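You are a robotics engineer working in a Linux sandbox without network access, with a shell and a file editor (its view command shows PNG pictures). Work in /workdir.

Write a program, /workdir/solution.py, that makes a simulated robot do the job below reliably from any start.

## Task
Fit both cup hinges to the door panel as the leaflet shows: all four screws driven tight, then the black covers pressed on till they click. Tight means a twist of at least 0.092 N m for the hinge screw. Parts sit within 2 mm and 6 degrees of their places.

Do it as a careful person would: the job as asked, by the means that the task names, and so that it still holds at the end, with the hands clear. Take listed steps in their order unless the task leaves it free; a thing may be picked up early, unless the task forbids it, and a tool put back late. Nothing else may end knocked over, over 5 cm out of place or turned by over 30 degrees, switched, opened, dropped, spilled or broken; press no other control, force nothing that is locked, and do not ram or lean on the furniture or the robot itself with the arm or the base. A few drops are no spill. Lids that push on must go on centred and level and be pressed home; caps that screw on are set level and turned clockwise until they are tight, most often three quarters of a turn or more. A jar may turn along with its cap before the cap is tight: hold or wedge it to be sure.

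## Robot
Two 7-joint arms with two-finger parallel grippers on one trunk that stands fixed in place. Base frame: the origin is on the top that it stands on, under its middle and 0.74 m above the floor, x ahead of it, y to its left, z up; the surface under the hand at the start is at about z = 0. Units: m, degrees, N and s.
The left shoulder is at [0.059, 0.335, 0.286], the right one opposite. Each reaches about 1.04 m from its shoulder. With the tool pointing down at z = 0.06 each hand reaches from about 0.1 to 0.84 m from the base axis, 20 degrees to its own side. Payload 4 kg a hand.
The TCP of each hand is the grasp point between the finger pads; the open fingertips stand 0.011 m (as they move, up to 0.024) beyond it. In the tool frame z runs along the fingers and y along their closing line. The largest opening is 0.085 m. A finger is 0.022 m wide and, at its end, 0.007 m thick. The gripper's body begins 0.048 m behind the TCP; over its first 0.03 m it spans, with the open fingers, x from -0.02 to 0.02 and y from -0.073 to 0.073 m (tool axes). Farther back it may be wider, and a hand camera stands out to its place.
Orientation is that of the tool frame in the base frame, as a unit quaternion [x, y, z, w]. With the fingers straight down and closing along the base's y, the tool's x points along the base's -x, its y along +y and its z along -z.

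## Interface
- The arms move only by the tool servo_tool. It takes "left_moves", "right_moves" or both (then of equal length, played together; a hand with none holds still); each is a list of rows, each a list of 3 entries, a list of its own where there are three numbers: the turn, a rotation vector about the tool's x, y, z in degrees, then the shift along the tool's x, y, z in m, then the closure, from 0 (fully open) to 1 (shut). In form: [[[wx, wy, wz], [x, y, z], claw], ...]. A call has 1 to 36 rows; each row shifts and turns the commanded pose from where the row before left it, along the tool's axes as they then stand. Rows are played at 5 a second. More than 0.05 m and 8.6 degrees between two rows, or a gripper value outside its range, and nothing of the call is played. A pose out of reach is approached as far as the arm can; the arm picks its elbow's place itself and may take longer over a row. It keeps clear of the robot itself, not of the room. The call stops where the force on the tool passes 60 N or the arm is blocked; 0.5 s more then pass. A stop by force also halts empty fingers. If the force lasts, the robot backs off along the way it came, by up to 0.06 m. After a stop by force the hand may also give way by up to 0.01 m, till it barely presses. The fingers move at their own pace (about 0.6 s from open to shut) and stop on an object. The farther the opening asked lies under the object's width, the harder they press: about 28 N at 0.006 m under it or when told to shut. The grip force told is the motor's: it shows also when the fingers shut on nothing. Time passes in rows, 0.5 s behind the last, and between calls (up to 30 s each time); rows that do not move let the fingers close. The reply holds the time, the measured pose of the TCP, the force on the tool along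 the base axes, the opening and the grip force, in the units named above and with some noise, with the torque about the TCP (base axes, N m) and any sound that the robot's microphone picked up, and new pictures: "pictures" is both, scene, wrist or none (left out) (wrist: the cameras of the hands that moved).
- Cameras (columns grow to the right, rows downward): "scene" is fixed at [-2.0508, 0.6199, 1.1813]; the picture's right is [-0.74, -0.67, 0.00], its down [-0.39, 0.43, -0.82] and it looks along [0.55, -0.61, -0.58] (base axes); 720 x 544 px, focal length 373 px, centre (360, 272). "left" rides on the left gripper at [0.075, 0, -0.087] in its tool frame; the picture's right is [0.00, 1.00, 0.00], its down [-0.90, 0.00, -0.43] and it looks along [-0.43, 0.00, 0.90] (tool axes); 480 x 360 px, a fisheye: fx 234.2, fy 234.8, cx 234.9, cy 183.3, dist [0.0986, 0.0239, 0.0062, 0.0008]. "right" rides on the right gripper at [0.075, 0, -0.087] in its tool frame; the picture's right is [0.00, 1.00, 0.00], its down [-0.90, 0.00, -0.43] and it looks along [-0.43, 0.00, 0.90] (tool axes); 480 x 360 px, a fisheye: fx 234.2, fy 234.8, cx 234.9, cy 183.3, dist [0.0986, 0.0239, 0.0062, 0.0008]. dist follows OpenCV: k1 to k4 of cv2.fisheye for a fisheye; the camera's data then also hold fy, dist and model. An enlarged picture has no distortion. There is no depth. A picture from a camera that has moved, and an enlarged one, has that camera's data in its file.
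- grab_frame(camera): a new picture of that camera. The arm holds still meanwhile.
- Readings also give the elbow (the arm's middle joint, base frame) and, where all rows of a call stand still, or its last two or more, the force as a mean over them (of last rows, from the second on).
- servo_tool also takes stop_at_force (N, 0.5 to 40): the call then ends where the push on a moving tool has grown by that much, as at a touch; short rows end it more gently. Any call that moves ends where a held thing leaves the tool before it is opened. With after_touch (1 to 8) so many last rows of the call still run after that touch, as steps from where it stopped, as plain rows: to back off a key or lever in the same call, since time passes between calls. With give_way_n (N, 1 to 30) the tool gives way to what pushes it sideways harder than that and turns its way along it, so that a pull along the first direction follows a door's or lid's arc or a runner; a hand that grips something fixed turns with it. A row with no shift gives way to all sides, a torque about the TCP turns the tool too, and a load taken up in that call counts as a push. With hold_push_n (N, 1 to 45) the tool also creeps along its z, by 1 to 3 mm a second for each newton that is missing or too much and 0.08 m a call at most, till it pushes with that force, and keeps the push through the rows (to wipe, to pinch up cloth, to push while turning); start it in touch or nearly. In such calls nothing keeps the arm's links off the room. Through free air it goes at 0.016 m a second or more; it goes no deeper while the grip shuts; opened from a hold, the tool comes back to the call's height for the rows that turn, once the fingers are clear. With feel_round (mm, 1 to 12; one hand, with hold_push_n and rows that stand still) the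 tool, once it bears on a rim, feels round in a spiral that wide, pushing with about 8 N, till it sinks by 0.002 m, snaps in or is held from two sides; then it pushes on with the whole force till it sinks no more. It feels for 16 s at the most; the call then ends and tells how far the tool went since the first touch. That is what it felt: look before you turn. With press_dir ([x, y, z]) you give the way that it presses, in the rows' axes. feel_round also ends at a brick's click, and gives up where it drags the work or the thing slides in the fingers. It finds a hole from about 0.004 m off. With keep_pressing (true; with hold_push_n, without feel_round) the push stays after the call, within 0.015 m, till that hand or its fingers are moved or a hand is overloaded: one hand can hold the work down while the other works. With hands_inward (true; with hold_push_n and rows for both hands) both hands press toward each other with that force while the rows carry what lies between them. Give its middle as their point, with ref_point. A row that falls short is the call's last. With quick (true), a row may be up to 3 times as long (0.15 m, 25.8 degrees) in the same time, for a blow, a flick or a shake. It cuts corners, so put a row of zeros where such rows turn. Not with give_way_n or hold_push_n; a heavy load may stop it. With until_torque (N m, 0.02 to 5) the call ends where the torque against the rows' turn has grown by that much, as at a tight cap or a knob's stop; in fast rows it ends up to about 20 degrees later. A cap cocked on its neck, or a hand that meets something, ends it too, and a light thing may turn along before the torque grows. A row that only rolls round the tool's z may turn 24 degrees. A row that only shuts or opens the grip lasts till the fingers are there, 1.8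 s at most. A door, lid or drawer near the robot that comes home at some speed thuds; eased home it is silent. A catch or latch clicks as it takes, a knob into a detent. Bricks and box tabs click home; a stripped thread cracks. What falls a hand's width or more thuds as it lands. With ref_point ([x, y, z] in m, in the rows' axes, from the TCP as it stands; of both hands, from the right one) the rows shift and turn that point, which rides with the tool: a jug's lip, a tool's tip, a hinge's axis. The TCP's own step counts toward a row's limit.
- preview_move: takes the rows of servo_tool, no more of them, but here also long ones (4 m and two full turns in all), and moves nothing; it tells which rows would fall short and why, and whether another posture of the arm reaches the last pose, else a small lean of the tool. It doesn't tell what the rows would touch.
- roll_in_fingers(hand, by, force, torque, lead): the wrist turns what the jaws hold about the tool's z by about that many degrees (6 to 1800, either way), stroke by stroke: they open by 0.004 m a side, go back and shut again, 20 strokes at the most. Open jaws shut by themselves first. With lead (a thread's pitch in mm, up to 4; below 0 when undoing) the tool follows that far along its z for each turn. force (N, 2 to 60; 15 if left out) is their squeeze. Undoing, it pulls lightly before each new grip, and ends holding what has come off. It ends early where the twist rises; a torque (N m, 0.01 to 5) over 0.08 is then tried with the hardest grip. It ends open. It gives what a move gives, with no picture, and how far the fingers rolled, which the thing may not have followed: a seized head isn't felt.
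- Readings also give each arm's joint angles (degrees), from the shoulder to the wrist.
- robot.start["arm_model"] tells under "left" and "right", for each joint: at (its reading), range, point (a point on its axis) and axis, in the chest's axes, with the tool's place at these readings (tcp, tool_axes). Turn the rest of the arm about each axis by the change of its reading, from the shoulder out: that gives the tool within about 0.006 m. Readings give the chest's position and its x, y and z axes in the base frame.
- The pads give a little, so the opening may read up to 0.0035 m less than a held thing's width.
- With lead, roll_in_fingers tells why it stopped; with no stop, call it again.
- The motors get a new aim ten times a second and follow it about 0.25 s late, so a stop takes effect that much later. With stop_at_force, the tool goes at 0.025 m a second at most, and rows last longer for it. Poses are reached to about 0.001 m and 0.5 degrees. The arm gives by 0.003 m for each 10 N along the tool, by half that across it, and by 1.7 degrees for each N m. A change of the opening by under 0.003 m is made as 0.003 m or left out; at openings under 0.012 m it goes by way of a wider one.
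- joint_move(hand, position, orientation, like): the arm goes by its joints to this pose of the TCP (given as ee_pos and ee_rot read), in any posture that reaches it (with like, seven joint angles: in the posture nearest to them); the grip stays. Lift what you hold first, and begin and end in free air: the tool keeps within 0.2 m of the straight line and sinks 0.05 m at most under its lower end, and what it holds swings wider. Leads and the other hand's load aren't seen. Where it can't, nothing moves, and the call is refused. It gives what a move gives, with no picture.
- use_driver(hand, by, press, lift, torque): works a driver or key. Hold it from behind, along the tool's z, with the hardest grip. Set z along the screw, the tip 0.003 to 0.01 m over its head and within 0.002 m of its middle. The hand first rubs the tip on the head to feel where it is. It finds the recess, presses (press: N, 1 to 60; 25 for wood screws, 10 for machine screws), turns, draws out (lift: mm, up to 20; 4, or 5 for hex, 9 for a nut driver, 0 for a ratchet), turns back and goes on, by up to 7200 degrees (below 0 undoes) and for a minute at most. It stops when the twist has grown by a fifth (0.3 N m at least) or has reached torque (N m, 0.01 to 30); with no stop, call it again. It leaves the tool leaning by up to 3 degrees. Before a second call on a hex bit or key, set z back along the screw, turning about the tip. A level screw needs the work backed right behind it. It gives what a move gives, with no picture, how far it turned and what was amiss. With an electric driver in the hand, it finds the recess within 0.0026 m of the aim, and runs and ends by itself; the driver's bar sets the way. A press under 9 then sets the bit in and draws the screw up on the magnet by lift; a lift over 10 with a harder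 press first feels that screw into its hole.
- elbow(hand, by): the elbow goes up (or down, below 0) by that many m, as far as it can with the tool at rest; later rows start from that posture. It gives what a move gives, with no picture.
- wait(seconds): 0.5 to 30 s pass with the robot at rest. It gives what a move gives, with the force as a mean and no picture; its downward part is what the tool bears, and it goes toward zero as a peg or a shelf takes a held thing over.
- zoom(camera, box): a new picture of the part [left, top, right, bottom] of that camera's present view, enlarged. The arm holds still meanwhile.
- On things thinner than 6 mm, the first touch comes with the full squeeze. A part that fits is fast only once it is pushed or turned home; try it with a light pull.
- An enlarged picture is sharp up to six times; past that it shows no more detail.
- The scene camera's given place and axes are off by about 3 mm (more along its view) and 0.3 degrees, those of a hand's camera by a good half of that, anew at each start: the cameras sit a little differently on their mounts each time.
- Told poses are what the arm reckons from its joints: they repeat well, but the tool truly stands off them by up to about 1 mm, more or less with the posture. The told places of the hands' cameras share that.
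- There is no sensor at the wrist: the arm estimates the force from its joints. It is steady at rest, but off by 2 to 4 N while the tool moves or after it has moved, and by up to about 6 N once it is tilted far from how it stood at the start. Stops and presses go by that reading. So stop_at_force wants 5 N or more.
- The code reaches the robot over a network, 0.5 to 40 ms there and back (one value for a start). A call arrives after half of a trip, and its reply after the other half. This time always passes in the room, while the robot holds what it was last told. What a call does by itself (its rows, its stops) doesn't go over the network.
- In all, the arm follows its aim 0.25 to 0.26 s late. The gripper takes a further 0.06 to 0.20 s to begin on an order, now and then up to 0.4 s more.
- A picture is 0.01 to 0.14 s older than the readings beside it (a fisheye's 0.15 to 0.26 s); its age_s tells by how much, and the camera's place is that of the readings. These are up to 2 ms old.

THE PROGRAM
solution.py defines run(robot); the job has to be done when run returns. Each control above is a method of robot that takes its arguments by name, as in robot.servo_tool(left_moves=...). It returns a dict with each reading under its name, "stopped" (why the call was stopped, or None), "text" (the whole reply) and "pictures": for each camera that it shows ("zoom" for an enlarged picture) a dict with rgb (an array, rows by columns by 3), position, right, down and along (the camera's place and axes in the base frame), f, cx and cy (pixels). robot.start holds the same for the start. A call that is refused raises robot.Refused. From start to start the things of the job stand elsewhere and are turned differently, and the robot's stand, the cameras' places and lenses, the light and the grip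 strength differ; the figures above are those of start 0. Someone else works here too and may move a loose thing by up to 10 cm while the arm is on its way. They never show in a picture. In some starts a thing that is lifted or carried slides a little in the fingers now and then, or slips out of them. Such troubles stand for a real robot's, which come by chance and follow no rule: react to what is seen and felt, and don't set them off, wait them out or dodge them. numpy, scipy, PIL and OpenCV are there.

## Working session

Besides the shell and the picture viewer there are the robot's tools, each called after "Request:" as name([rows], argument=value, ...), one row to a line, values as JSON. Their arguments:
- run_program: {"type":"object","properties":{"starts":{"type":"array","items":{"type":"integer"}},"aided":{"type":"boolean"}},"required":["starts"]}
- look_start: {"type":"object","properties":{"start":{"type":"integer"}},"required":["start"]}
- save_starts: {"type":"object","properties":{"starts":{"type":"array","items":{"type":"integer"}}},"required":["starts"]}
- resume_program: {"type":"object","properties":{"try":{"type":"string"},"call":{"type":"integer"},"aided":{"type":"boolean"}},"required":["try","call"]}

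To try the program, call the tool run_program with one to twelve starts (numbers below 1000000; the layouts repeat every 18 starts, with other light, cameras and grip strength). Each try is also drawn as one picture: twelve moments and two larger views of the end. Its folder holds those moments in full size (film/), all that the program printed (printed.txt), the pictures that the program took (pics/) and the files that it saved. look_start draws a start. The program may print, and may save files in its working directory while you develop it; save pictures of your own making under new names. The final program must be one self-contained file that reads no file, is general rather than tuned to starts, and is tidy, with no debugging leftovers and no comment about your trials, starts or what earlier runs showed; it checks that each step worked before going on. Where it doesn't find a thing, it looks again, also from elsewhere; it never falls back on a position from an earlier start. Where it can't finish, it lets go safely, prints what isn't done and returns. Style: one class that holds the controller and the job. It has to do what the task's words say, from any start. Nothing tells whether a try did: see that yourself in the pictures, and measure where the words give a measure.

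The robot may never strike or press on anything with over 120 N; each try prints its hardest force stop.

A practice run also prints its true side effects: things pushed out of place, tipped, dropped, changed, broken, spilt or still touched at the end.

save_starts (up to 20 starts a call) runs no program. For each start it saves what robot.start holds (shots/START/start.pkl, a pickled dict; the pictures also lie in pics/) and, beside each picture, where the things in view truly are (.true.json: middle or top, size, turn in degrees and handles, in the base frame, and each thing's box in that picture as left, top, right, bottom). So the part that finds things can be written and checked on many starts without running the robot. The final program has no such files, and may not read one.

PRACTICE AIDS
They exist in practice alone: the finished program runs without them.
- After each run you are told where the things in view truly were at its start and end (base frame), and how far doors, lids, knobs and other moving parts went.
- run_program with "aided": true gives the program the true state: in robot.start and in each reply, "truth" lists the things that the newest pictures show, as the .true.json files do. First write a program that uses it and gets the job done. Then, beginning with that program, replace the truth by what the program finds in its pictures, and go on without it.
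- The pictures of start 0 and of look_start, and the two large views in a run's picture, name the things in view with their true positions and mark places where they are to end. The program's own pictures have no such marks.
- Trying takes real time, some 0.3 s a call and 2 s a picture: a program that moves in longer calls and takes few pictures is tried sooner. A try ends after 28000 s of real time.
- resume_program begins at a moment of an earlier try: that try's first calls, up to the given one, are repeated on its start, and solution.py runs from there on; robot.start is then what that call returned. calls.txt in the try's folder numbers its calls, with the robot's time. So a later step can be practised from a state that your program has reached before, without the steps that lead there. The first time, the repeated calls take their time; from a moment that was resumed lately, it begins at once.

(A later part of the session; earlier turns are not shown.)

```bash
cd /workdir && ls && wc -l src/*.py
```

```text
build.sh
cov.py
coverviews.pk
dbg1.py
dbg2.py
dbg3.py
dbg4.py
dbg5.py
dbg6.py
dev
dump.py
ed.py
fake.py
fk.sh
geo.py
kin.py
kin_data.pkl
lay.py
lg.sh
lib.py
lp.py
mk_tiles.py
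mkres.py
mont.py
old
pics
pk.py
pokes.py
pokes2.py
res.py
runs
screwfits.pk
shots
show.py
solution.py
src
src_ctx10
src_ctx11
src_ctx12
src_ctx7
src_ctx8
src_ctx9
st1.py
st2.py
st3.py
start0
sv.py
t1.py
t10.py
t11.py
t11a.py
t11b.py
t11c.py
t11d.py
t12.py
t13.py
t14.py
t15.py
t16.py
t17.py
t18.py
t19.py
t2.py
t20.py
t21.py
t22.py
t23.py
t24.py
t25.py
t26.py
t27.py
t28.py
t29.py
t3.py
t30.py
t31.py
t32.py
t33.py
t34.py
t35.py
t36.py
t37.py
t38.py
t39.py
t4.py
t40.py
t41.py
t42.py
t43.py
t44.py
t45.pk
t45.py
t46.py
t5.py
t6.py
t7.py
t8.py
t9.py
t_kin.py
tr.py
vw.py
   166 src/a_geometry.py
    36 src/b_camera.py
   176 src/c_shapes.py
   300 src/d_match.py
   216 src/e_room.py
  1003 src/f_job.py
  1897 total
```

```bash
cd /workdir && ls runs/047_start161 | head; cat runs/047_start161/log.txt | cut -c1-220 | head -150
```

```text
calls.txt
film
film.png
fits.pk
log.txt
pics
printed.txt
solution.py
views.pk
1120.7 c1    > calibrate r
1120.7 c3       fit v2 best_guess joined (272.5 -621.7 348.8|-54.8 0.2 179.9) 0.31 from 
1120.7 c3       mount (74.7 1.2 -88.0|89.9 -0.1 -25.6)
1123.0 c4    > calibrate l
1123.0 c6       fit v4 best_guess joined (394.5 22.2 363.9|179.6 -8.1 -179.7) 0.31 from 
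1123.0 c6       mount (75.4 -0.1 -86.5|89.9 -0.0 -25.5)
1123.0 c6    > fit_cover l the left hinge
1123.0 c6    >> fetch l cover
1123.0 c6    >>> search l
1123.0 c6    >>>> look_at l
1123.0 c6       choose 86 finite 86 -> ('left', np.float64(1.1), ['(320.1 -16.0 320.0|-90 -4)']) 0.1s
1133.1 c9       at l (321.3 -16.4 320.0|-90 -4) J [66, 15, 20, 87, -8, 76, -135]
1133.1 c15   >>>> find_parts l
1133.1 c15       thing PANEL (353.0 64.0 0.0|0.0 0.0 0.0) 0.3  
1133.1 c15       thing DRIVER (428.8 282.9 6.0|0.2 0.0 0.0) 0.3  
1133.1 c15       thing BLOCK (428.8 282.9 0.0|0.2 0.0 0.0) 0.3  
1133.1 c15       thing HINGE (430.5 -21.0 6.5|0.6 0.0 0.0) 0.3  fitted
1133.1 c15       thing HINGE (430.5 149.0 6.5|-0.0 0.0 0.0) 0.3  fitted
1133.1 c15       thing COVER (421.0 -21.1 18.0|0.6 0.0 0.0) 0.3  fitted
1133.1 c15       thing SCREW (421.0 171.5 21.7|-0.0 0.0 0.0) 0.3  fitted
1133.1 c15       thing SCREW (421.3 -43.6 21.7|0.6 0.0 0.0) 0.3  fitted
1133.1 c15       thing SCREW (421.0 126.5 21.7|-0.0 0.0 0.0) 0.3  fitted
1133.1 c15       thing SCREW (420.7 1.4 21.7|0.6 0.0 0.0) 0.3  fitted
1133.1 c15       thing COVER (320.4 -16.1 18.0|-7.5 0.0 0.0) 0.39  
1133.1 c15       thing SCREW (333.0 -46.1 32.4|0.0 79.0 0.0) 0.06 ? 
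1133.1 c15       thing SCREW (315.4 -44.7 32.4|0.0 79.0 0.0) 0.07 ? 
1133.1 c15       thing SCREW (341.4 13.4 32.4|0.0 79.0 0.0) 0.05 ? 
1133.1 c15      choose 8 finite 8 -> ('left', np.float64(4.12), ['(320.4 -16.1 77.5|-7 0)', '(409.0 149.0 112.5|-0 0)']) 0.6s
1133.1 c15   >>> take l 
1147.4 c19      at l (320.1 -16.9 77.5|-8 -0) J [33, 39, -30, 106, 28, 42, 109]
1147.4 c19   >>>> locate l 
1147.4 c20      view 11 [('panel', 354, 64, 9, -90.0, 0), ('hinge', 432, 149, 44, -89.0, 0), ('hinge', 431, -21, 44, -91.0, 0), ('screw', 422, 127, 15, 161.0, 0), ('screw', 422, 172, 15, -172.0, 0), ('cover', 422, -21, 2
1147.4 c20      fit v11 match COVER (323.3 -14.9 18.0|-7.2 0.0 0.0) 0.40 from (320.4 -16.1 18.0|-7.5 0.0 0.0)
1147.4 c20      fit v11 match COVER1 (309.3 -12.1 29.5|-7.3 90.0 0.0) 0.35 from (315.4 -15.5 29.5|-7.5 90.0 0.0)
1147.4 c20      fit v11 match COVER2 (327.7 -12.2 29.5|-7.5 -90.0 0.0) 0.44 from (325.3 -16.8 29.5|-7.5 -90.0 0.0)
1147.4 c20      fit v11 match COVER3 (324.2 -16.8 28.0|172.8 0.0 -180.0) 0.45 from (320.4 -16.1 28.0|172.5 0.0 180.0)
1147.4 c20      side COVER -> COVER
1147.4 c20      fit v11 match_askew COVER (326.9 -16.7 12.0|-7.2 5.9 0.2) 0.66 from (320.4 -16.1 18.0|-7.5 0.0 0.0)
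1153.0 c22      feel False (329.5 -16.2 32.3|-7 6) F [-1.8, 0.5, 0.2] load None
1155.5 c24      shut to 0.066 (329.7 -19.0 36.3|-7 5)
1157.4 c25      hold True (-0.2 0.0 19.9|180.0 0.0 180.0) off (0.2 0.0 -0.4|0.0 0.0 0.0) open 0.066 grip 27.7
1157.4 c25   >> bring l
1157.4 c25      choose 2 finite 2 -> ('left', np.float64(3.4), ['(408.8 149.0 112.9|-0 0)']) 0.0s
1162.4 c29      at l (408.9 147.9 113.1|-0 -0) J [5, 31, -31, 112, 23, 43, 130]
1162.4 c29   >> locate_load l
1162.4 c30      view 12 [('panel', 354, 64, 9, -90.0, 0), ('hinge', 432, 149, 44, -89.0, 0), ('hinge', 431, -21, 44, -91.0, 0), ('screw', 422, 127, 15, 161.0, 0), ('screw', 422, 172, 15, -172.0, 0), ('cover', 422, -21, 2
1162.4 c30      fit v12 best_guess COVER (407.8 148.1 89.4|-0.2 -0.5 0.0) 0.65 from 
1162.4 c30      fit v12 refine COVER (415.7 148.4 85.8|-0.2 -4.0 0.0) 0.28 from (409.2 147.9 93.2|-0.2 -0.2 0.0)
1162.4 c30      fit v12 refine COVER (407.8 149.6 89.4|-0.2 -0.5 0.0) 0.62 from (408.5 148.1 89.3|-0.2 -4.5 0.0)
1162.4 c30      fit v12 refine COVER (407.8 149.6 89.5|-0.2 -0.4 0.0) 0.62 from (408.2 148.1 89.4|-0.2 -2.5 0.0)
1162.4 c30      fit v12 refine COVER (407.8 149.6 89.5|-0.2 -0.5 0.0) 0.62 from (407.5 148.1 89.4|-0.2 1.5 0.0)
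1162.4 c30      fit v12 refine COVER (407.8 149.6 89.4|-0.2 -0.5 0.0) 0.62 from (407.2 148.1 89.5|-0.2 3.5 0.0)
1162.4 c30      hold True (1.2 0.2 23.7|180.0 0.3 -180.0) off (-1.2 0.2 -4.2|0.0 -0.3 0.0) open 0.066 grip 28.4
1162.4 c30   >> locate_panel l
1162.4 c31      view 13 [('panel', 354, 64, 9, -90.0, 0), ('hinge', 432, 149, 44, -89.0, 0), ('hinge', 431, -21, 44, -91.0, 0), ('screw', 422, 127, 15, 161.0, 0), ('screw', 422, 172, 15, -172.0, 0), ('cover', 422, -21, 2
1162.4 c32      view 14 [('panel', 354, 64, 9, -90.0, 0), ('hinge', 432, 149, 44, -89.0, 0), ('hinge', 431, -21, 44, -91.0, 0), ('screw', 422, 127, 15, 161.0, 0), ('screw', 422, 172, 15, -172.0, 0), ('cover', 422, -21, 2
1162.4 c32      fit v14 best_guess joined (355.1 63.7 0.0|-0.1 0.0 0.0) 0.52 from 
1162.4 c32      fit v14 refine joined (355.1 63.8 -0.1|-0.1 0.0 0.0) 0.52 from (355.1 63.7 0.0|-0.1 0.0 0.0)
1162.4 c32      fit v14 refine joined (356.6 62.6 -0.0|0.8 0.0 0.0) 0.46 from (355.1 63.8 -0.0|-0.1 0.0 0.0)
1168.2 c35      feel False (424.0 149.3 45.9|1 1) F [-1.3, 1.0, -1.3] load (422.6 149.5 22.2|1.1 0.3 0.1)
1180.4 c46      hover True (424.6 148.2 45.7|1 1) F [0.1, 1.2, -0.4] load (423.2 148.4 22.0|1.1 0.3 0.1)
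1182.7 c47      * servo_tool stop: stopped in row 9 (left hand): the force on the tool changed by as much as was asked; the c heard: None turned None (424.7 148.3 43.1|1 1) F [-1.2, 0.5, 0.3] T [0.15, -0.25, 0.14] open 0
1183.8 c48      feel True (424.8 148.3 43.1|1 1) F [-1.2, 0.5, 0.2] load (423.4 148.5 19.4|1.1 0.3 0.1)
1186.0 c50      feel False (423.4 149.3 42.9|1 -0) F [-1.7, 1.0, 0.3] load (422.3 149.4 19.2|0.6 -0.4 -0.2)
1197.2 c60      hover True (424.4 148.4 43.2|1 1) F [-0.7, 0.9, -0.7] load (423.0 148.6 19.5|0.6 0.3 0.1)
1197.2 c60   >> press l
1198.3 c61      * servo_tool stop:  heard: None turned None (424.6 148.3 43.0|1 0) F [0.2, 1.4, 1.6] T [-0.06, -0.03, 0.08] open 0.066
1199.4 c62      * servo_tool stop:  heard: None turned None (424.6 148.3 42.9|1 1) F [-0.8, 1.7, 4.7] T [-0.04, 0.01, 0.08] open 0.066
1200.5 c63      * servo_tool stop:  heard: None turned None (424.6 148.2 42.9|0 1) F [-2.0, 2.4, 9.4] T [-0.06, 0.02, 0.07] open 0.066
1201.6 c64      * servo_tool stop:  heard: None turned None (424.7 148.1 42.9|0 1) F [-2.1, 2.6, 11.6] T [-0.04, 0.09, 0.08] open 0.066
1202.7 c65      * servo_tool stop:  heard: None turned None (424.7 148.1 42.8|0 0) F [-2.8, 1.7, 15.8] T [-0.02, 0.11, 0.07] open 0.066
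1203.8 c66      * servo_tool stop:  heard: None turned None (424.8 148.1 42.8|0 1) F [-3.3, 1.9, 18.0] T [0.0, 0.12, 0.1] open 0.066
1204.9 c67      * servo_tool stop:  heard: None turned None (424.9 147.7 42.3|0 0) F [-3.8, 2.3, 21.2] T [0.02, 0.15, 0.1] open 0.066
1206.0 c68      * servo_tool stop:  heard: None turned None (425.0 147.7 42.0|0 0) F [-3.3, 3.0, 23.6] T [0.03, 0.15, 0.07] open 0.066
1207.2 c69      * servo_tool stop:  heard: None turned None (425.2 147.8 41.4|0 0) F [-3.7, 3.1, 25.7] T [0.03, 0.11, 0.09] open 0.066
1208.3 c70      * servo_tool stop:  heard: None turned None (425.3 147.8 41.5|0 0) F [-0.4, 1.3, 8.6] T [-0.01, -0.02, 0.07] open 0.066
1208.3 c70   >> release l
1211.9 c72   >> press_from_above l
1215.5 c74      * servo_tool stop: stopped in row 8 (left hand): the force on the tool changed by as much as was asked; the c heard: None turned None (425.4 148.3 55.7|0 0) F [-0.6, 1.8, 0.3] T [-0.1, -0.31, -0.23] open 
1216.6 c75      feel True (424.7 147.7 56.0|0 0) F [-1.1, 1.3, -0.6] load None
1216.6 c75   >>> press l
1217.7 c76      * servo_tool stop:  heard: None turned None (425.4 147.8 55.6|0 0) F [-0.2, 1.6, 2.7] T [-0.11, -0.31, -0.18] open 0.0465
1218.8 c77      * servo_tool stop:  heard: None turned None (425.6 147.8 55.4|0 0) F [0.0, 1.1, 4.9] T [-0.09, -0.33, -0.19] open 0.0465
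1219.9 c78      * servo_tool stop:  heard: None turned None (426.3 147.8 55.0|1 -0) F [0.7, 1.7, 6.8] T [-0.03, -0.36, -0.21] open 0.0468
1221.0 c79      * servo_tool stop:  heard: None turned None (427.7 147.6 54.0|1 -0) F [2.3, 2.1, 6.8] T [-0.06, -0.41, -0.19] open 0.0468
1222.1 c80      * servo_tool stop:  heard: None turned None (428.0 147.5 53.6|1 -0) F [2.8, 1.8, 10.0] T [0.0, -0.4, -0.21] open 0.0468
1223.2 c81      * servo_tool stop:  heard: None turned None (428.1 147.4 53.4|0 -0) F [2.5, 2.0, 12.2] T [0.0, -0.4, -0.21] open 0.0471
1224.3 c82      * servo_tool stop:  heard: None turned None (428.1 147.2 53.3|0 -0) F [1.6, 2.2, 14.7] T [0.04, -0.39, -0.19] open 0.0477
1225.5 c83      * servo_tool stop:  heard: None turned None (428.0 147.0 53.1|0 -0) F [0.4, 2.5, 19.1] T [0.09, -0.37, -0.15] open 0.048
1226.6 c84      * servo_tool stop:  heard: None turned None (428.0 147.0 52.9|0 -0) F [0.3, 1.9, 21.3] T [0.08, -0.37, -0.17] open 0.0483
1227.7 c85      * servo_tool stop:  heard: None turned None (428.0 147.2 53.0|0 -0) F [-0.4, 2.2, 24.3] T [0.12, -0.39, -0.14] open 0.048
1228.8 c86      * servo_tool stop:  heard: None turned None (428.2 146.8 52.9|1 -0) F [-1.8, 3.4, 28.3] T [0.18, -0.35, -0.13] open 0.0483
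1229.9 c87      * servo_tool stop:  heard: None turned None (428.2 146.7 52.8|1 -1) F [-1.8, 2.8, 30.3] T [0.16, -0.33, -0.13] open 0.0489
1231.0 c88      * servo_tool stop:  heard: None turned None (428.2 146.7 52.6|1 -1) F [-2.9, 3.1, 34.5] T [0.19, -0.3, -0.12] open 0.0492
1232.1 c89      * servo_tool stop:  heard: None turned None (428.1 147.4 53.5|1 -0) F [1.4, 2.3, 12.6] T [0.04, -0.49, -0.31] open 0.0465
1233.3 c90      * servo_tool stop: stopped in row 4 (left hand): the held thing left the tool; the commanded pose is now the  heard: None turned None (424.8 148.6 65.4|0 0) F [-0.2, 0.4, -1.2] T [0.1, -0.19, -0.19] open 
1237.3 c92      feel False (428.3 147.6 113.8|0 -0) F [-1.0, 1.6, 0.2] load None
1237.3 c92   !! TROUBLE in fit_cover : the cover did not click
1237.3 c92   > fit_cover l the left hinge
1237.3 c92   >> fetch l cover
1238.4 c93      * elbow stop:  heard: None turned None (427.6 147.5 114.3|1 -0) F [-1.5, 1.4, 0.1] T [0.11, -0.17, 0.17] open 0.0456
1238.4 c93      choose 8 finite 8 -> ('left', np.float64(6.08), ['(423.0 148.6 78.9|1 0)', '(411.4 148.5 112.4|1 0)']) 0.2s
1238.4 c93      choose 744 finite 744 -> ('right', np.float64(5.34), ['(425.7 148.7 81.2|1 -20)', '(349.3 62.5 79.7|0 -20)']) 0.3s
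1238.4 c93   >>> take l 
1238.4 c93   >>>> park l
1250.2 c96      at l (266.3 630.3 349.2|-125 -0) J [-42, 7, 16, 91, -2, 82, 3]
1261.5 c100     at r (425.7 148.8 80.6|1 -20) J [56, 47, -10, 84, 36, 45, 94]
1261.5 c100  >>>> locate r 
1261.5 c101     view 15 [('panel', 354, 64, 9, -90.0, 0), ('hinge', 432, 149, 44, -89.0, 0), ('hinge', 431, -21, 44, -91.0, 0), ('screw', 422, 126, 15, 161.0, 0), ('screw', 422, 171, 15, -172.0, 0), ('cover', 422, -21, 2
1261.5 c101     fit v15 match COVER (423.9 147.1 19.5|0.8 0.0 0.0) 0.37 from (423.0 148.6 19.5|0.8 0.0 0.0)
1261.5 c101     fit v15 match COVER1 (412.6 145.3 31.0|0.7 90.0 0.0) 0.42 from (418.0 148.5 31.0|0.8 90.0 0.0)
1261.5 c101     fit v15 match COVER2 (422.5 145.4 31.0|0.2 -90.0 0.0) 0.34 from (428.0 148.7 31.0|0.8 -90.0 0.0)
1261.5 c101     fit v15 match COVER3 (432.2 143.8 29.5|-179.3 0.0 -180.0) 0.43 from (423.0 148.6 29.5|-179.2 0.0 -180.0)
1261.5 c101     side COVER -> COVER3
1261.5 c101     fit v15 match_askew COVER3 (432.2 146.8 29.5|-179.3 0.0 -180.0) 0.50 from (432.2 143.8 29.5|-179.3 0.0 -180.0)
1261.5 c101  !! FALSE from take
1261.5 c101     choose 0 finite 0 -> None 0.0s
1261.5 c101     choose 0 finite 0 -> None 0.0s
1261.5 c101  !! TROUBLE in fetch : no way to take the cover was found
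1261.5 c101  > fit_cover r the left hinge
1261.5 c101  >> fetch r cover
1261.5 c101  >>> look_at r
1261.5 c101     choose 237 finite 237 -> ('right', np.float64(0.49), ['(454.0 106.7 78.4|-60 17)']) 0.0s
1269.2 c105     at r (453.7 106.2 77.6|-60 17) J [30, 50, -17, 78, -5, 50, 82]
1269.2 c105  >>> locate r 
1269.2 c106     view 16 [('panel', 354, 64, 9, -90.0, 0), ('hinge', 432, 149, 44, -89.0, 0), ('hinge', 431, -21, 44, -91.0, 0), ('screw', 422, 126, 15, 161.0, 0), ('screw', 422, 171, 15, -172.0, 0), ('cover', 422, -21, 2
1269.2 c106     fit v16 match COVER (418.8 145.9 19.5|-0.0 0.0 0.0) 0.37 from (432.2 146.8 19.5|0.7 0.0 0.0)
1269.2 c106     fit v16 match COVER1 (420.7 143.1 31.0|0.7 90.0 0.0) 0.46 from (427.2 146.8 31.0|0.7 90.0 0.0)
1269.2 c106     fit v16 match COVER2 (438.7 149.6 31.0|0.6 -90.0 0.0) 0.37 from (437.2 146.9 31.0|0.7 -90.0 0.0)
1269.2 c106     fit v16 match COVER3 (419.0 149.7 29.5|-179.5 0.0 -180.0) 0.45 from (432.2 146.8 29.5|-179.3 0.0 -180.0)
1269.2 c106     side COVER3 -> COVER3
1269.2 c106     fit v16 match_askew COVER3 (419.0 149.7 29.5|-179.5 0.0 -180.0) 0.48 from (432.2 146.8 29.5|-179.3 0.0 -180.0)
1269.2 c106     choose 0 finite 0 -> None 0.0s
1269.2 c106     choose 455 finite 455 -> ('right', np.float64(1.35), ['(409.4 149.6 81.6|1 -35)', '(353.9 137.6 79.1|-60 55)']) 0.7s
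1269.2 c106  >>> take r 
1277.4 c110     at r (409.3 149.3 81.3|0 -35) J [72, 46, 3, 93, 52, 39, 69]
1277.4 c110  >>>> locate r 
1277.4 c111     view 17 [('panel', 354, 64, 9, -90.0, 0), ('hinge', 432, 149, 44, -89.0, 0), ('hinge', 431, -21, 44, -91.0, 0), ('screw', 422, 126, 15, 161.0, 0), ('screw', 422, 171, 15, -172.0, 0), ('cover', 422, -21, 2
1277.4 c111     fit v17 match COVER (426.5 146.9 19.5|-0.6 0.0 0.0) 0.30 from (419.0 149.7 19.5|0.5 0.0 0.0)
1277.4 c111     fit v17 match COVER1 (405.1 143.1 31.0|1.3 90.0 0.0) 0.28 from (414.0 149.6 31.0|0.5 90.0 0.0)
1277.4 c111     fit v17 match COVER2 (423.0 145.1 31.0|0.1 -90.0 0.0) 0.28 from (424.0 149.7 31.0|0.5 -90.0 0.0)
1277.4 c111     fit v17 match COVER3 (425.6 145.4 29.5|-179.2 0.0 -180.0) 0.36 from (419.0 149.7 29.5|-179.5 0.0 -180.0)
1277.4 c111     side COVER3 -> COVER3
1277.4 c111     fit v17 match_askew COVER3 (413.0 148.3 32.3|-157.1 -28.9 167.6) 0.44 from (419.0 149.7 29.5|-179.5 0.0 -180.0)
1277.4 c111  !! FALSE from take
1277.4 c111     choose 0 finite 0 -> None 0.0s
1277.4 c111     choose 878 finite 878 -> ('right', np.float64(1.45), ['(410.1 144.4 87.6|-163 16)', '(332.2 70.8 80.5|-30 -45)']) 0.4s
1277.4 c111  >>> take r 
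1289.8 c115     at r (409.9 142.8 87.5|-163 15) J [62, 40, 12, 96, -16, 26, -25]
1289.8 c115  >>>> locate r 
```

```bash
cd /workdir && python sv.py 047 2 1.6 -11 11 -12 -15 && cat src/d_match.py
```

```text
# ---------------------------------------------------------------- matching models to pictures

def edge_field(rgb, blur):
    """Per pixel, the doubled direction of the colour gradient as a vector that is about 1 long
    on the crest of any clear edge, whatever its contrast."""
    light = np.log(rgb.astype(np.float32) + 25)
    soft = cv2.GaussianBlur(light, (0, 0), blur) - 0.7 * cv2.GaussianBlur(light, (0, 0), 2 * blur)
    across, along = cv2.Sobel(soft, -1, 1, 0), cv2.Sobel(soft, -1, 0, 1)
    field = np.dstack([(across ** 2 - along ** 2).sum(2), (2 * across * along).sum(2)])
    strength = np.sqrt(np.hypot(field[..., 0], field[..., 1]))
    reach = 2 * int(np.ceil(1.5 * blur)) + 1
    crest = cv2.dilate(strength, np.ones((reach, reach), np.uint8))
    floor = 1.5 * np.median(strength) + 0.12 / blur
    return field / (crest ** 2 + np.float32(floor ** 2))[..., None]


def edges_of(view, blur):
    if blur not in view.fields:
        view.fields[blur] = edge_field(view.rgb, blur) * (1 - view.blind[..., None])
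    return view.fields[blur]


def hidden(points, eye, bodies):
    """Which points lie behind one of the convex bodies, seen from the eye."""
    behind = np.zeros(len(points), bool)
    for faces in bodies:
        outside = points @ faces[:, :3].T + faces[:, 3] + 0.05 * MM
        slope = (eye - points) @ faces[:, :3].T
        crossing = -outside / np.where(np.abs(slope) < 1e-9, 1e-9, slope)
        enter, leave = np.where(slope < 0, crossing, 0).max(1), np.where(slope >= 0, crossing, 1).min(1)
        behind |= np.minimum(leave, 1) > np.maximum(enter, 0)
    return behind


def outline(model, frame, view, others=()):
    """The model's edge points that a view can show; others are (model, frame) in the way."""
    eye = apply(inverse(frame), view.frame[:3, 3])
    first, second = [((eye - model.points) * normal).sum(1) > 0 for normal in model.normals]
    index = np.flatnonzero((first != second) | (first & model.sharp))
    index = index[~hidden(model.points[index], eye, model.bodies)]
    for other, place in others:
        into = inverse(place) @ frame
        index = index[~hidden(apply(into, model.points[index]), apply(into, eye), other.bodies)]
    return model.points[index], model.steps[index], model.weights[index]


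def doubled(steps, weights):
    """What edge_field holds on edges that run along the steps, times their length and weight."""
    x, y = steps[..., 0], steps[..., 1]
    return np.stack([y * y - x * x, -2 * x * y], -1) * (weights / (np.hypot(x, y) + 1e-9))[..., None]


def sample(image, pixels):
    pixels = pixels.astype(np.float32)
    return cv2.remap(image, pixels[..., 0], pixels[..., 1], cv2.INTER_LINEAR)


def in_picture(view, pixels):
    inside = ((pixels > 2) & (pixels < np.array(view.rgb.shape[1::-1]) - 3)).all(-1)
    column, row = np.moveaxis(np.where(inside[..., None], pixels, 0).astype(int), -1, 0)
    return inside & (view.blind[row, column] == 0)


def agreement(model, frame, views, blur, others=(), share=0.7):
    """A function that tells, from 0 to 1, how well the model fits the views near this frame.
    It counts against the fit if less than the given share of the model is in the pictures."""
    seen, total, whole = [], 0.0, 0.0
    for view in views:
        points, steps, weights = outline(model, frame, view, others)
        pixels = project(view, apply(frame, points))
        wanted = doubled(project(view, apply(frame, points + steps)) - pixels, weights)
        shown, lengths = in_picture(view, pixels), np.linalg.norm(wanted, axis=1)
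        total, whole = total + lengths[shown].sum(), whole + lengths.sum()
        if shown.any():
            seen.append((view, points[shown], wanted[shown]))

    def score(at):
        return sum((sample(edges_of(view, blur), project(view, apply(at, points))[None])[0] * wanted).sum()
                   for view, points, wanted in seen) / max(total, share * whole, 1e-9)
    return score


def refine(model, frame, views, freedom='xyZ', axes=np.eye(4), others=(), blurs=(3, 1.5), share=0.7):
    """Slides and turns the model till it fits best. Small letters of freedom shift it along the
    given axes, capitals turn it about them. Gives the frame and the agreement."""
    radius = np.linalg.norm(model.points - model.middle, axis=1).max()
    pixel = np.linalg.norm(apply(frame, model.middle) - views[0].frame[:3, 3]) / views[0].focus[0]
    twists = np.eye(6)[['xyzXYZ'.index(letter) for letter in freedom]].reshape(-1, 2, 3)
    twists = twists @ axes[:3, :3].T * [[pixel], [1.5 * pixel / radius]]

    def moved(amounts):
        shift, turn = np.tensordot(amounts, twists, 1)
        step = np.eye(4)
        step[:3, :3] = cv2.Rodrigues(turn)[0]
        step[:3, 3] = shift + pivot - step[:3, :3] @ pivot
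        return step @ frame

    for blur in blurs:
        score, pivot = agreement(model, frame, views, blur, others, share), apply(frame, model.middle)
        simplex = np.vstack([np.zeros(len(twists)), np.eye(len(twists)) * blur])
        best = optimize.minimize(lambda amounts: -score(moved(amounts)), simplex[0], method='Nelder-Mead',
                                 options=dict(initial_simplex=simplex, xatol=0.1 * blur, fatol=1e-3))
        frame = moved(best.x)
    return frame, -best.fun


def flatten(view, plane, reach, step):
    """The view as a square map of the plane round its origin, and where it has no picture."""
    count = int(reach / step)
    x, y = np.meshgrid(*[np.arange(-count, count + 1) * step] * 2)
    pixels = project(view, apply(plane, np.dstack([x, y, 0 * x])))
    shrink = np.linalg.norm(pixels[count, count + 1] - pixels[count, count])
    rgb = cv2.GaussianBlur(view.rgb, (0, 0), 0.4 * shrink) if shrink > 1.5 else view.rgb
    return sample(rgb, pixels), ~in_picture(view, pixels)


def scan(model, frames, view, plane, reach, step, count):
    """Slides the model, in each of the frames, over the plane by up to reach.
    Gives the best few frames."""
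    into = inverse(plane)
    eye = apply(into, view.frame[:3, 3])

    def cast(points):
        return (eye + (points - eye) * (eye[2] / (eye[2] - points[:, 2:])))[:, :2] / step

    stencils = []
    for frame in frames:
        points, steps, weights = outline(model, frame, view)
        spots = cast(apply(into @ frame, points))
        stencils.append((spots, doubled(cast(apply(into @ frame, points + steps)) - spots, weights)))
    size = int(max(np.abs(spots).max(initial=0) for spots, _ in stencils)) + 2
    rgb, blank = flatten(view, plane, reach + size * step, step)
    field = edge_field(rgb, 1.2)
    field[ndimage.binary_dilation(blank, iterations=4)] = 0
    scores = []
    for spots, wanted in stencils:
        stencil = np.zeros((2 * size + 1, 2 * size + 1, 2), np.float32)
        column, row = (np.rint(spots).astype(int) + size).T
        np.add.at(stencil, (row, column), wanted / (np.linalg.norm(wanted, axis=1).sum() + 1e-9))
        scores.append(cv2.matchTemplate(field, stencil, cv2.TM_CCORR))
    scores = np.array(scores)
    crests = np.argwhere(scores == ndimage.maximum_filter(scores, (5, 9, 9), mode=('wrap', 'nearest', 'nearest')))
    crests = crests[np.argsort(-scores[tuple(crests.T)])[:count]]
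    half = scores.shape[1] // 2
    return [shifted(frames[k], plane[:3, :2] @ [column - half, row - half] * step) for k, row, column in crests]


def best_fit(fits):
    return max(fits, key=lambda fit: fit[1], default=(None, 0.0))


def best_guess(model, guesses, views, freedom, blurs=(3, 1.5), **options):
    """Refines the model from those few of the guessed frames in which it fits best."""
    ranked = []
    for _, group in groupby(guesses, lambda guess: guess[:3, :3].tobytes()):
        frames = list(group)
        score = agreement(model, frames[len(frames) // 2], views, blurs[0], options.get('others', ()), 0)
        ranked += [(score(frame), frame) for frame in frames]
    ranked.sort(key=lambda pair: -pair[0])
    return best_fit(refine(model, frame, views, freedom, blurs=blurs, **options) for _, frame in ranked[:5])


def bottom(model, frame):
    return apply(frame, model.points)[:, 2].min()


def on_end(frame):
    return abs(frame[2, 2]) > 0.99


def footing(model, frame):
    """The frame on its support under a thing at rest."""
    return frame @ inverse(model.rest)


def sightings(model, point, yaw, view, reach, step, count):
    """Frames in which the model, at rest near a point of its support, might be what the view shows."""
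    frames = [placed(point, yaw + turn) @ model.rest for turn in model.turns]
    return scan(getattr(model, 'coarse', model), frames, view, placed(point + UP * model.level), reach, step, count)


def match(model, frame, view, reach):
    """The best frame, and its agreement, of a model that is slid and turned on its support."""
    ground = footing(model, frame)
    guesses = sightings(model, ground[:3, 3], heading(ground[:3, 0]), view, reach, model.grain, 6)
    return best_fit(refine(model, guess, [view], blurs=(2.5, 1.5), share=model.share) for guess in guesses)


def all_round(model, frame, score, view):
    """A fit whose agreement is cut down if one half of the model finds little support."""
    halves = [Item(**{**vars(model), 'weights': model.weights * (side * offsets > 0)})
              for offsets in (model.points - model.middle).T[:2] for side in (-1, 1)]
    return frame, min(score, *[2 * agreement(half, frame, [view], 1.5, share=0)(frame) for half in halves])


def match_askew(model, frame, view):
    """Like match, but the thing may turn out to lie tilted or higher, on something else."""
    flat, score = all_round(model, *match(model, frame, view, 0.017), view)
    pivot, sight = placed(model.middle), view.frame[:3, 3] - apply(flat, model.middle)
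    starts = [(rise, np.eye(4)) for rise in (-0.012, 0, 0.012)]
    if score < 1.3 * model.sure:
        starts += [(rise, placed(pitch=pitch, roll=roll))
                   for rise in (-0.008, 0.008) for pitch, roll in circle(50, corners=4)]
    fits = [refine(model, shifted(flat @ pivot @ tilt @ inverse(pivot), sight * rise / sight[2]), [view], 'xyzXYZ',
                   blurs=(5, 3, 1.5)) for rise, tilt in starts]
    askew, better = best_fit(all_round(model, *fit, view) for fit in fits if -0.012 < bottom(model, fit[0]) < 0.032)
    if better <= max(1.2 * score, 0) or alike(flat, askew, 5 * MM, 8):
        return flat, max(score, better)
    return shifted(askew, sight * max(-bottom(model, askew), 0) / sight[2]), better


def likeliest_side(model, sides, frame, view):
    """Which of its sides a part rests on, as a model and a frame. In doubt it stays as it was thought."""
    ground = footing(model, frame)
    fits = {side: all_round(side, *match(side, ground @ side.rest, view, 0.017), view) for side in sides}
    best = max(sides, key=lambda side: fits[side][1])
    return (best, fits[best][0]) if 0.85 * fits[best][1] > max(fits[model][1], best.sure) else (model, frame)


def same_place(model, frame, other, place):
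    """Whether two sightings are too near each other to be of two things."""
    return np.linalg.norm((apply(place, other.middle) - apply(frame, model.middle))[:2]) < 0.44 * model.size


def joined(parts, middle, reach):
    """One model of the edges that several (model, frame) have within reach of a middle."""
    points, steps, first, second, sharp, weights = [np.concatenate(column) for column in zip(*[
        (apply(frame, model.points), *[vectors @ frame[:3, :3].T for vectors in (model.steps, *model.normals)],
         model.sharp, model.weights) for model, frame in parts])]
    near = np.linalg.norm((points - middle) * [1, 1, 2], axis=1) < reach
    return Item(points=points[near], steps=steps[near], normals=(first[near], second[near]), sharp=sharp[near],
                weights=weights[near], middle=middle,
                bodies=[faces @ inverse(frame) for model, frame in parts for faces in model.bodies])


def grid(reach, step):
    """Shifts by up to reach, which is given for x, y and z."""
    return np.array(list(product(*[np.arange(-int(limit / step), limit / step + 0.1) * step for limit in reach])))


def sweep(model, frames, views, reach):
    """Slides a wire model over the table in all views at once. Gives its best frame and agreement."""
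    shifts, fits = grid(reach, 4 * MM), []
    for frame in frames:
        points, found, total = shifts[:, None] + apply(frame, model.points), 0.0, 0.0
        for view in views:
            pixels = project(view, points)
            steps = project(view, points + model.steps @ frame[:3, :3].T) - pixels
            shown = in_picture(view, pixels)
            found = found + (sample(edges_of(view, 1.5), pixels) * unit(doubled(steps, shown))).sum((1, 2))
            total = total + shown.sum(1)
        scores = found / (total + 0.2 * total.max() + 1)
        fits.append((shifted(frame, shifts[scores.argmax()]), scores.max()))
    return best_fit(fits)


def orange_handle(frame, views, reach):
    """The frame near a given one in which the driver's handle covers most orange, and how much."""
    shifts = grid((reach, reach, 0), 4 * MM)
    inside = np.vstack([at_height(rectangle(38, 38), z) for z in range(118, 220, 20)])
    points, found, total = shifts[:, None] + apply(frame, inside), 0.0, 0.0
    for view in views:
        red, green, blue = view.rgb.astype(np.float32).transpose(2, 0, 1) + 10
        orange = ((red > 1.6 * green) & (red > 2.4 * blue) & (red > 90)).astype(np.float32)
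        pixels = project(view, points)
        found = found + sample(cv2.blur(orange, (5, 5)), pixels).sum(1)
        total = total + in_picture(view, pixels).sum(1)
    scores = found / (total + len(inside))
    return shifted(frame, shifts[scores.argmax()]), scores.max()


def glitter(view, frame):
    """How much more detail there is inside a screw than in the rest of the picture."""
    soft = cv2.GaussianBlur(np.log(view.rgb.astype(np.float32).mean(2) + 25), (0, 0), 1)
    detail = np.hypot(cv2.Sobel(soft, -1, 1, 0), cv2.Sobel(soft, -1, 0, 1))
    inside = np.vstack([at_height(circle(2, corners=4), z) for z in np.arange(-13, 1, 0.25)])
    return np.median(sample(detail, project(view, apply(frame, inside))[None])) - np.median(detail)


def leaning_screw(model, mouth, view):
    """The frame and agreement of a screw that leans with its tip in the mouth of a hole.
    Seen end on, it can't be told from the hole itself."""
    frame, _ = match(model, placed(mouth - UP * model.sunk) @ model.rest, view, 4 * MM)
    frame, score = refine(SCREW, frame, [view], 'xyXY', share=1)
    side_on = unit(view.frame[:3, 3] - frame[:3, 3]) @ frame[:3, 2] < 0.88
    return frame, score * side_on * (glitter(view, frame) > 0.1)


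def specks(view, centre, reach, step=0.5 * MM):
    """Places of a screw's size that have detail in all directions, as (point, strength)."""
    rgb, blank = flatten(view, placed(centre), reach, step)
    light = np.log(cv2.GaussianBlur(rgb, (0, 0), 0.7) + np.float32(25)).mean(2)
    detail = np.sqrt(np.maximum(cv2.cornerMinEigenVal(light, 5), 0))
    detail = cv2.morphologyEx(detail, cv2.MORPH_OPEN, cv2.getStructuringElement(cv2.MORPH_ELLIPSE, (7, 7)))
    strength = 4 * cv2.GaussianBlur(detail, (0, 0), 5)
    crests = (strength == ndimage.maximum_filter(strength, 25)) & (strength > 0.07)
    crests &= ~ndimage.maximum_filter(blank, int(20 * MM / step), mode='constant', cval=True)
    return [(centre + np.append(crest[::-1] - len(blank) // 2, 0) * step, strength[tuple(crest)])
            for crest in np.argwhere(crests)]
```

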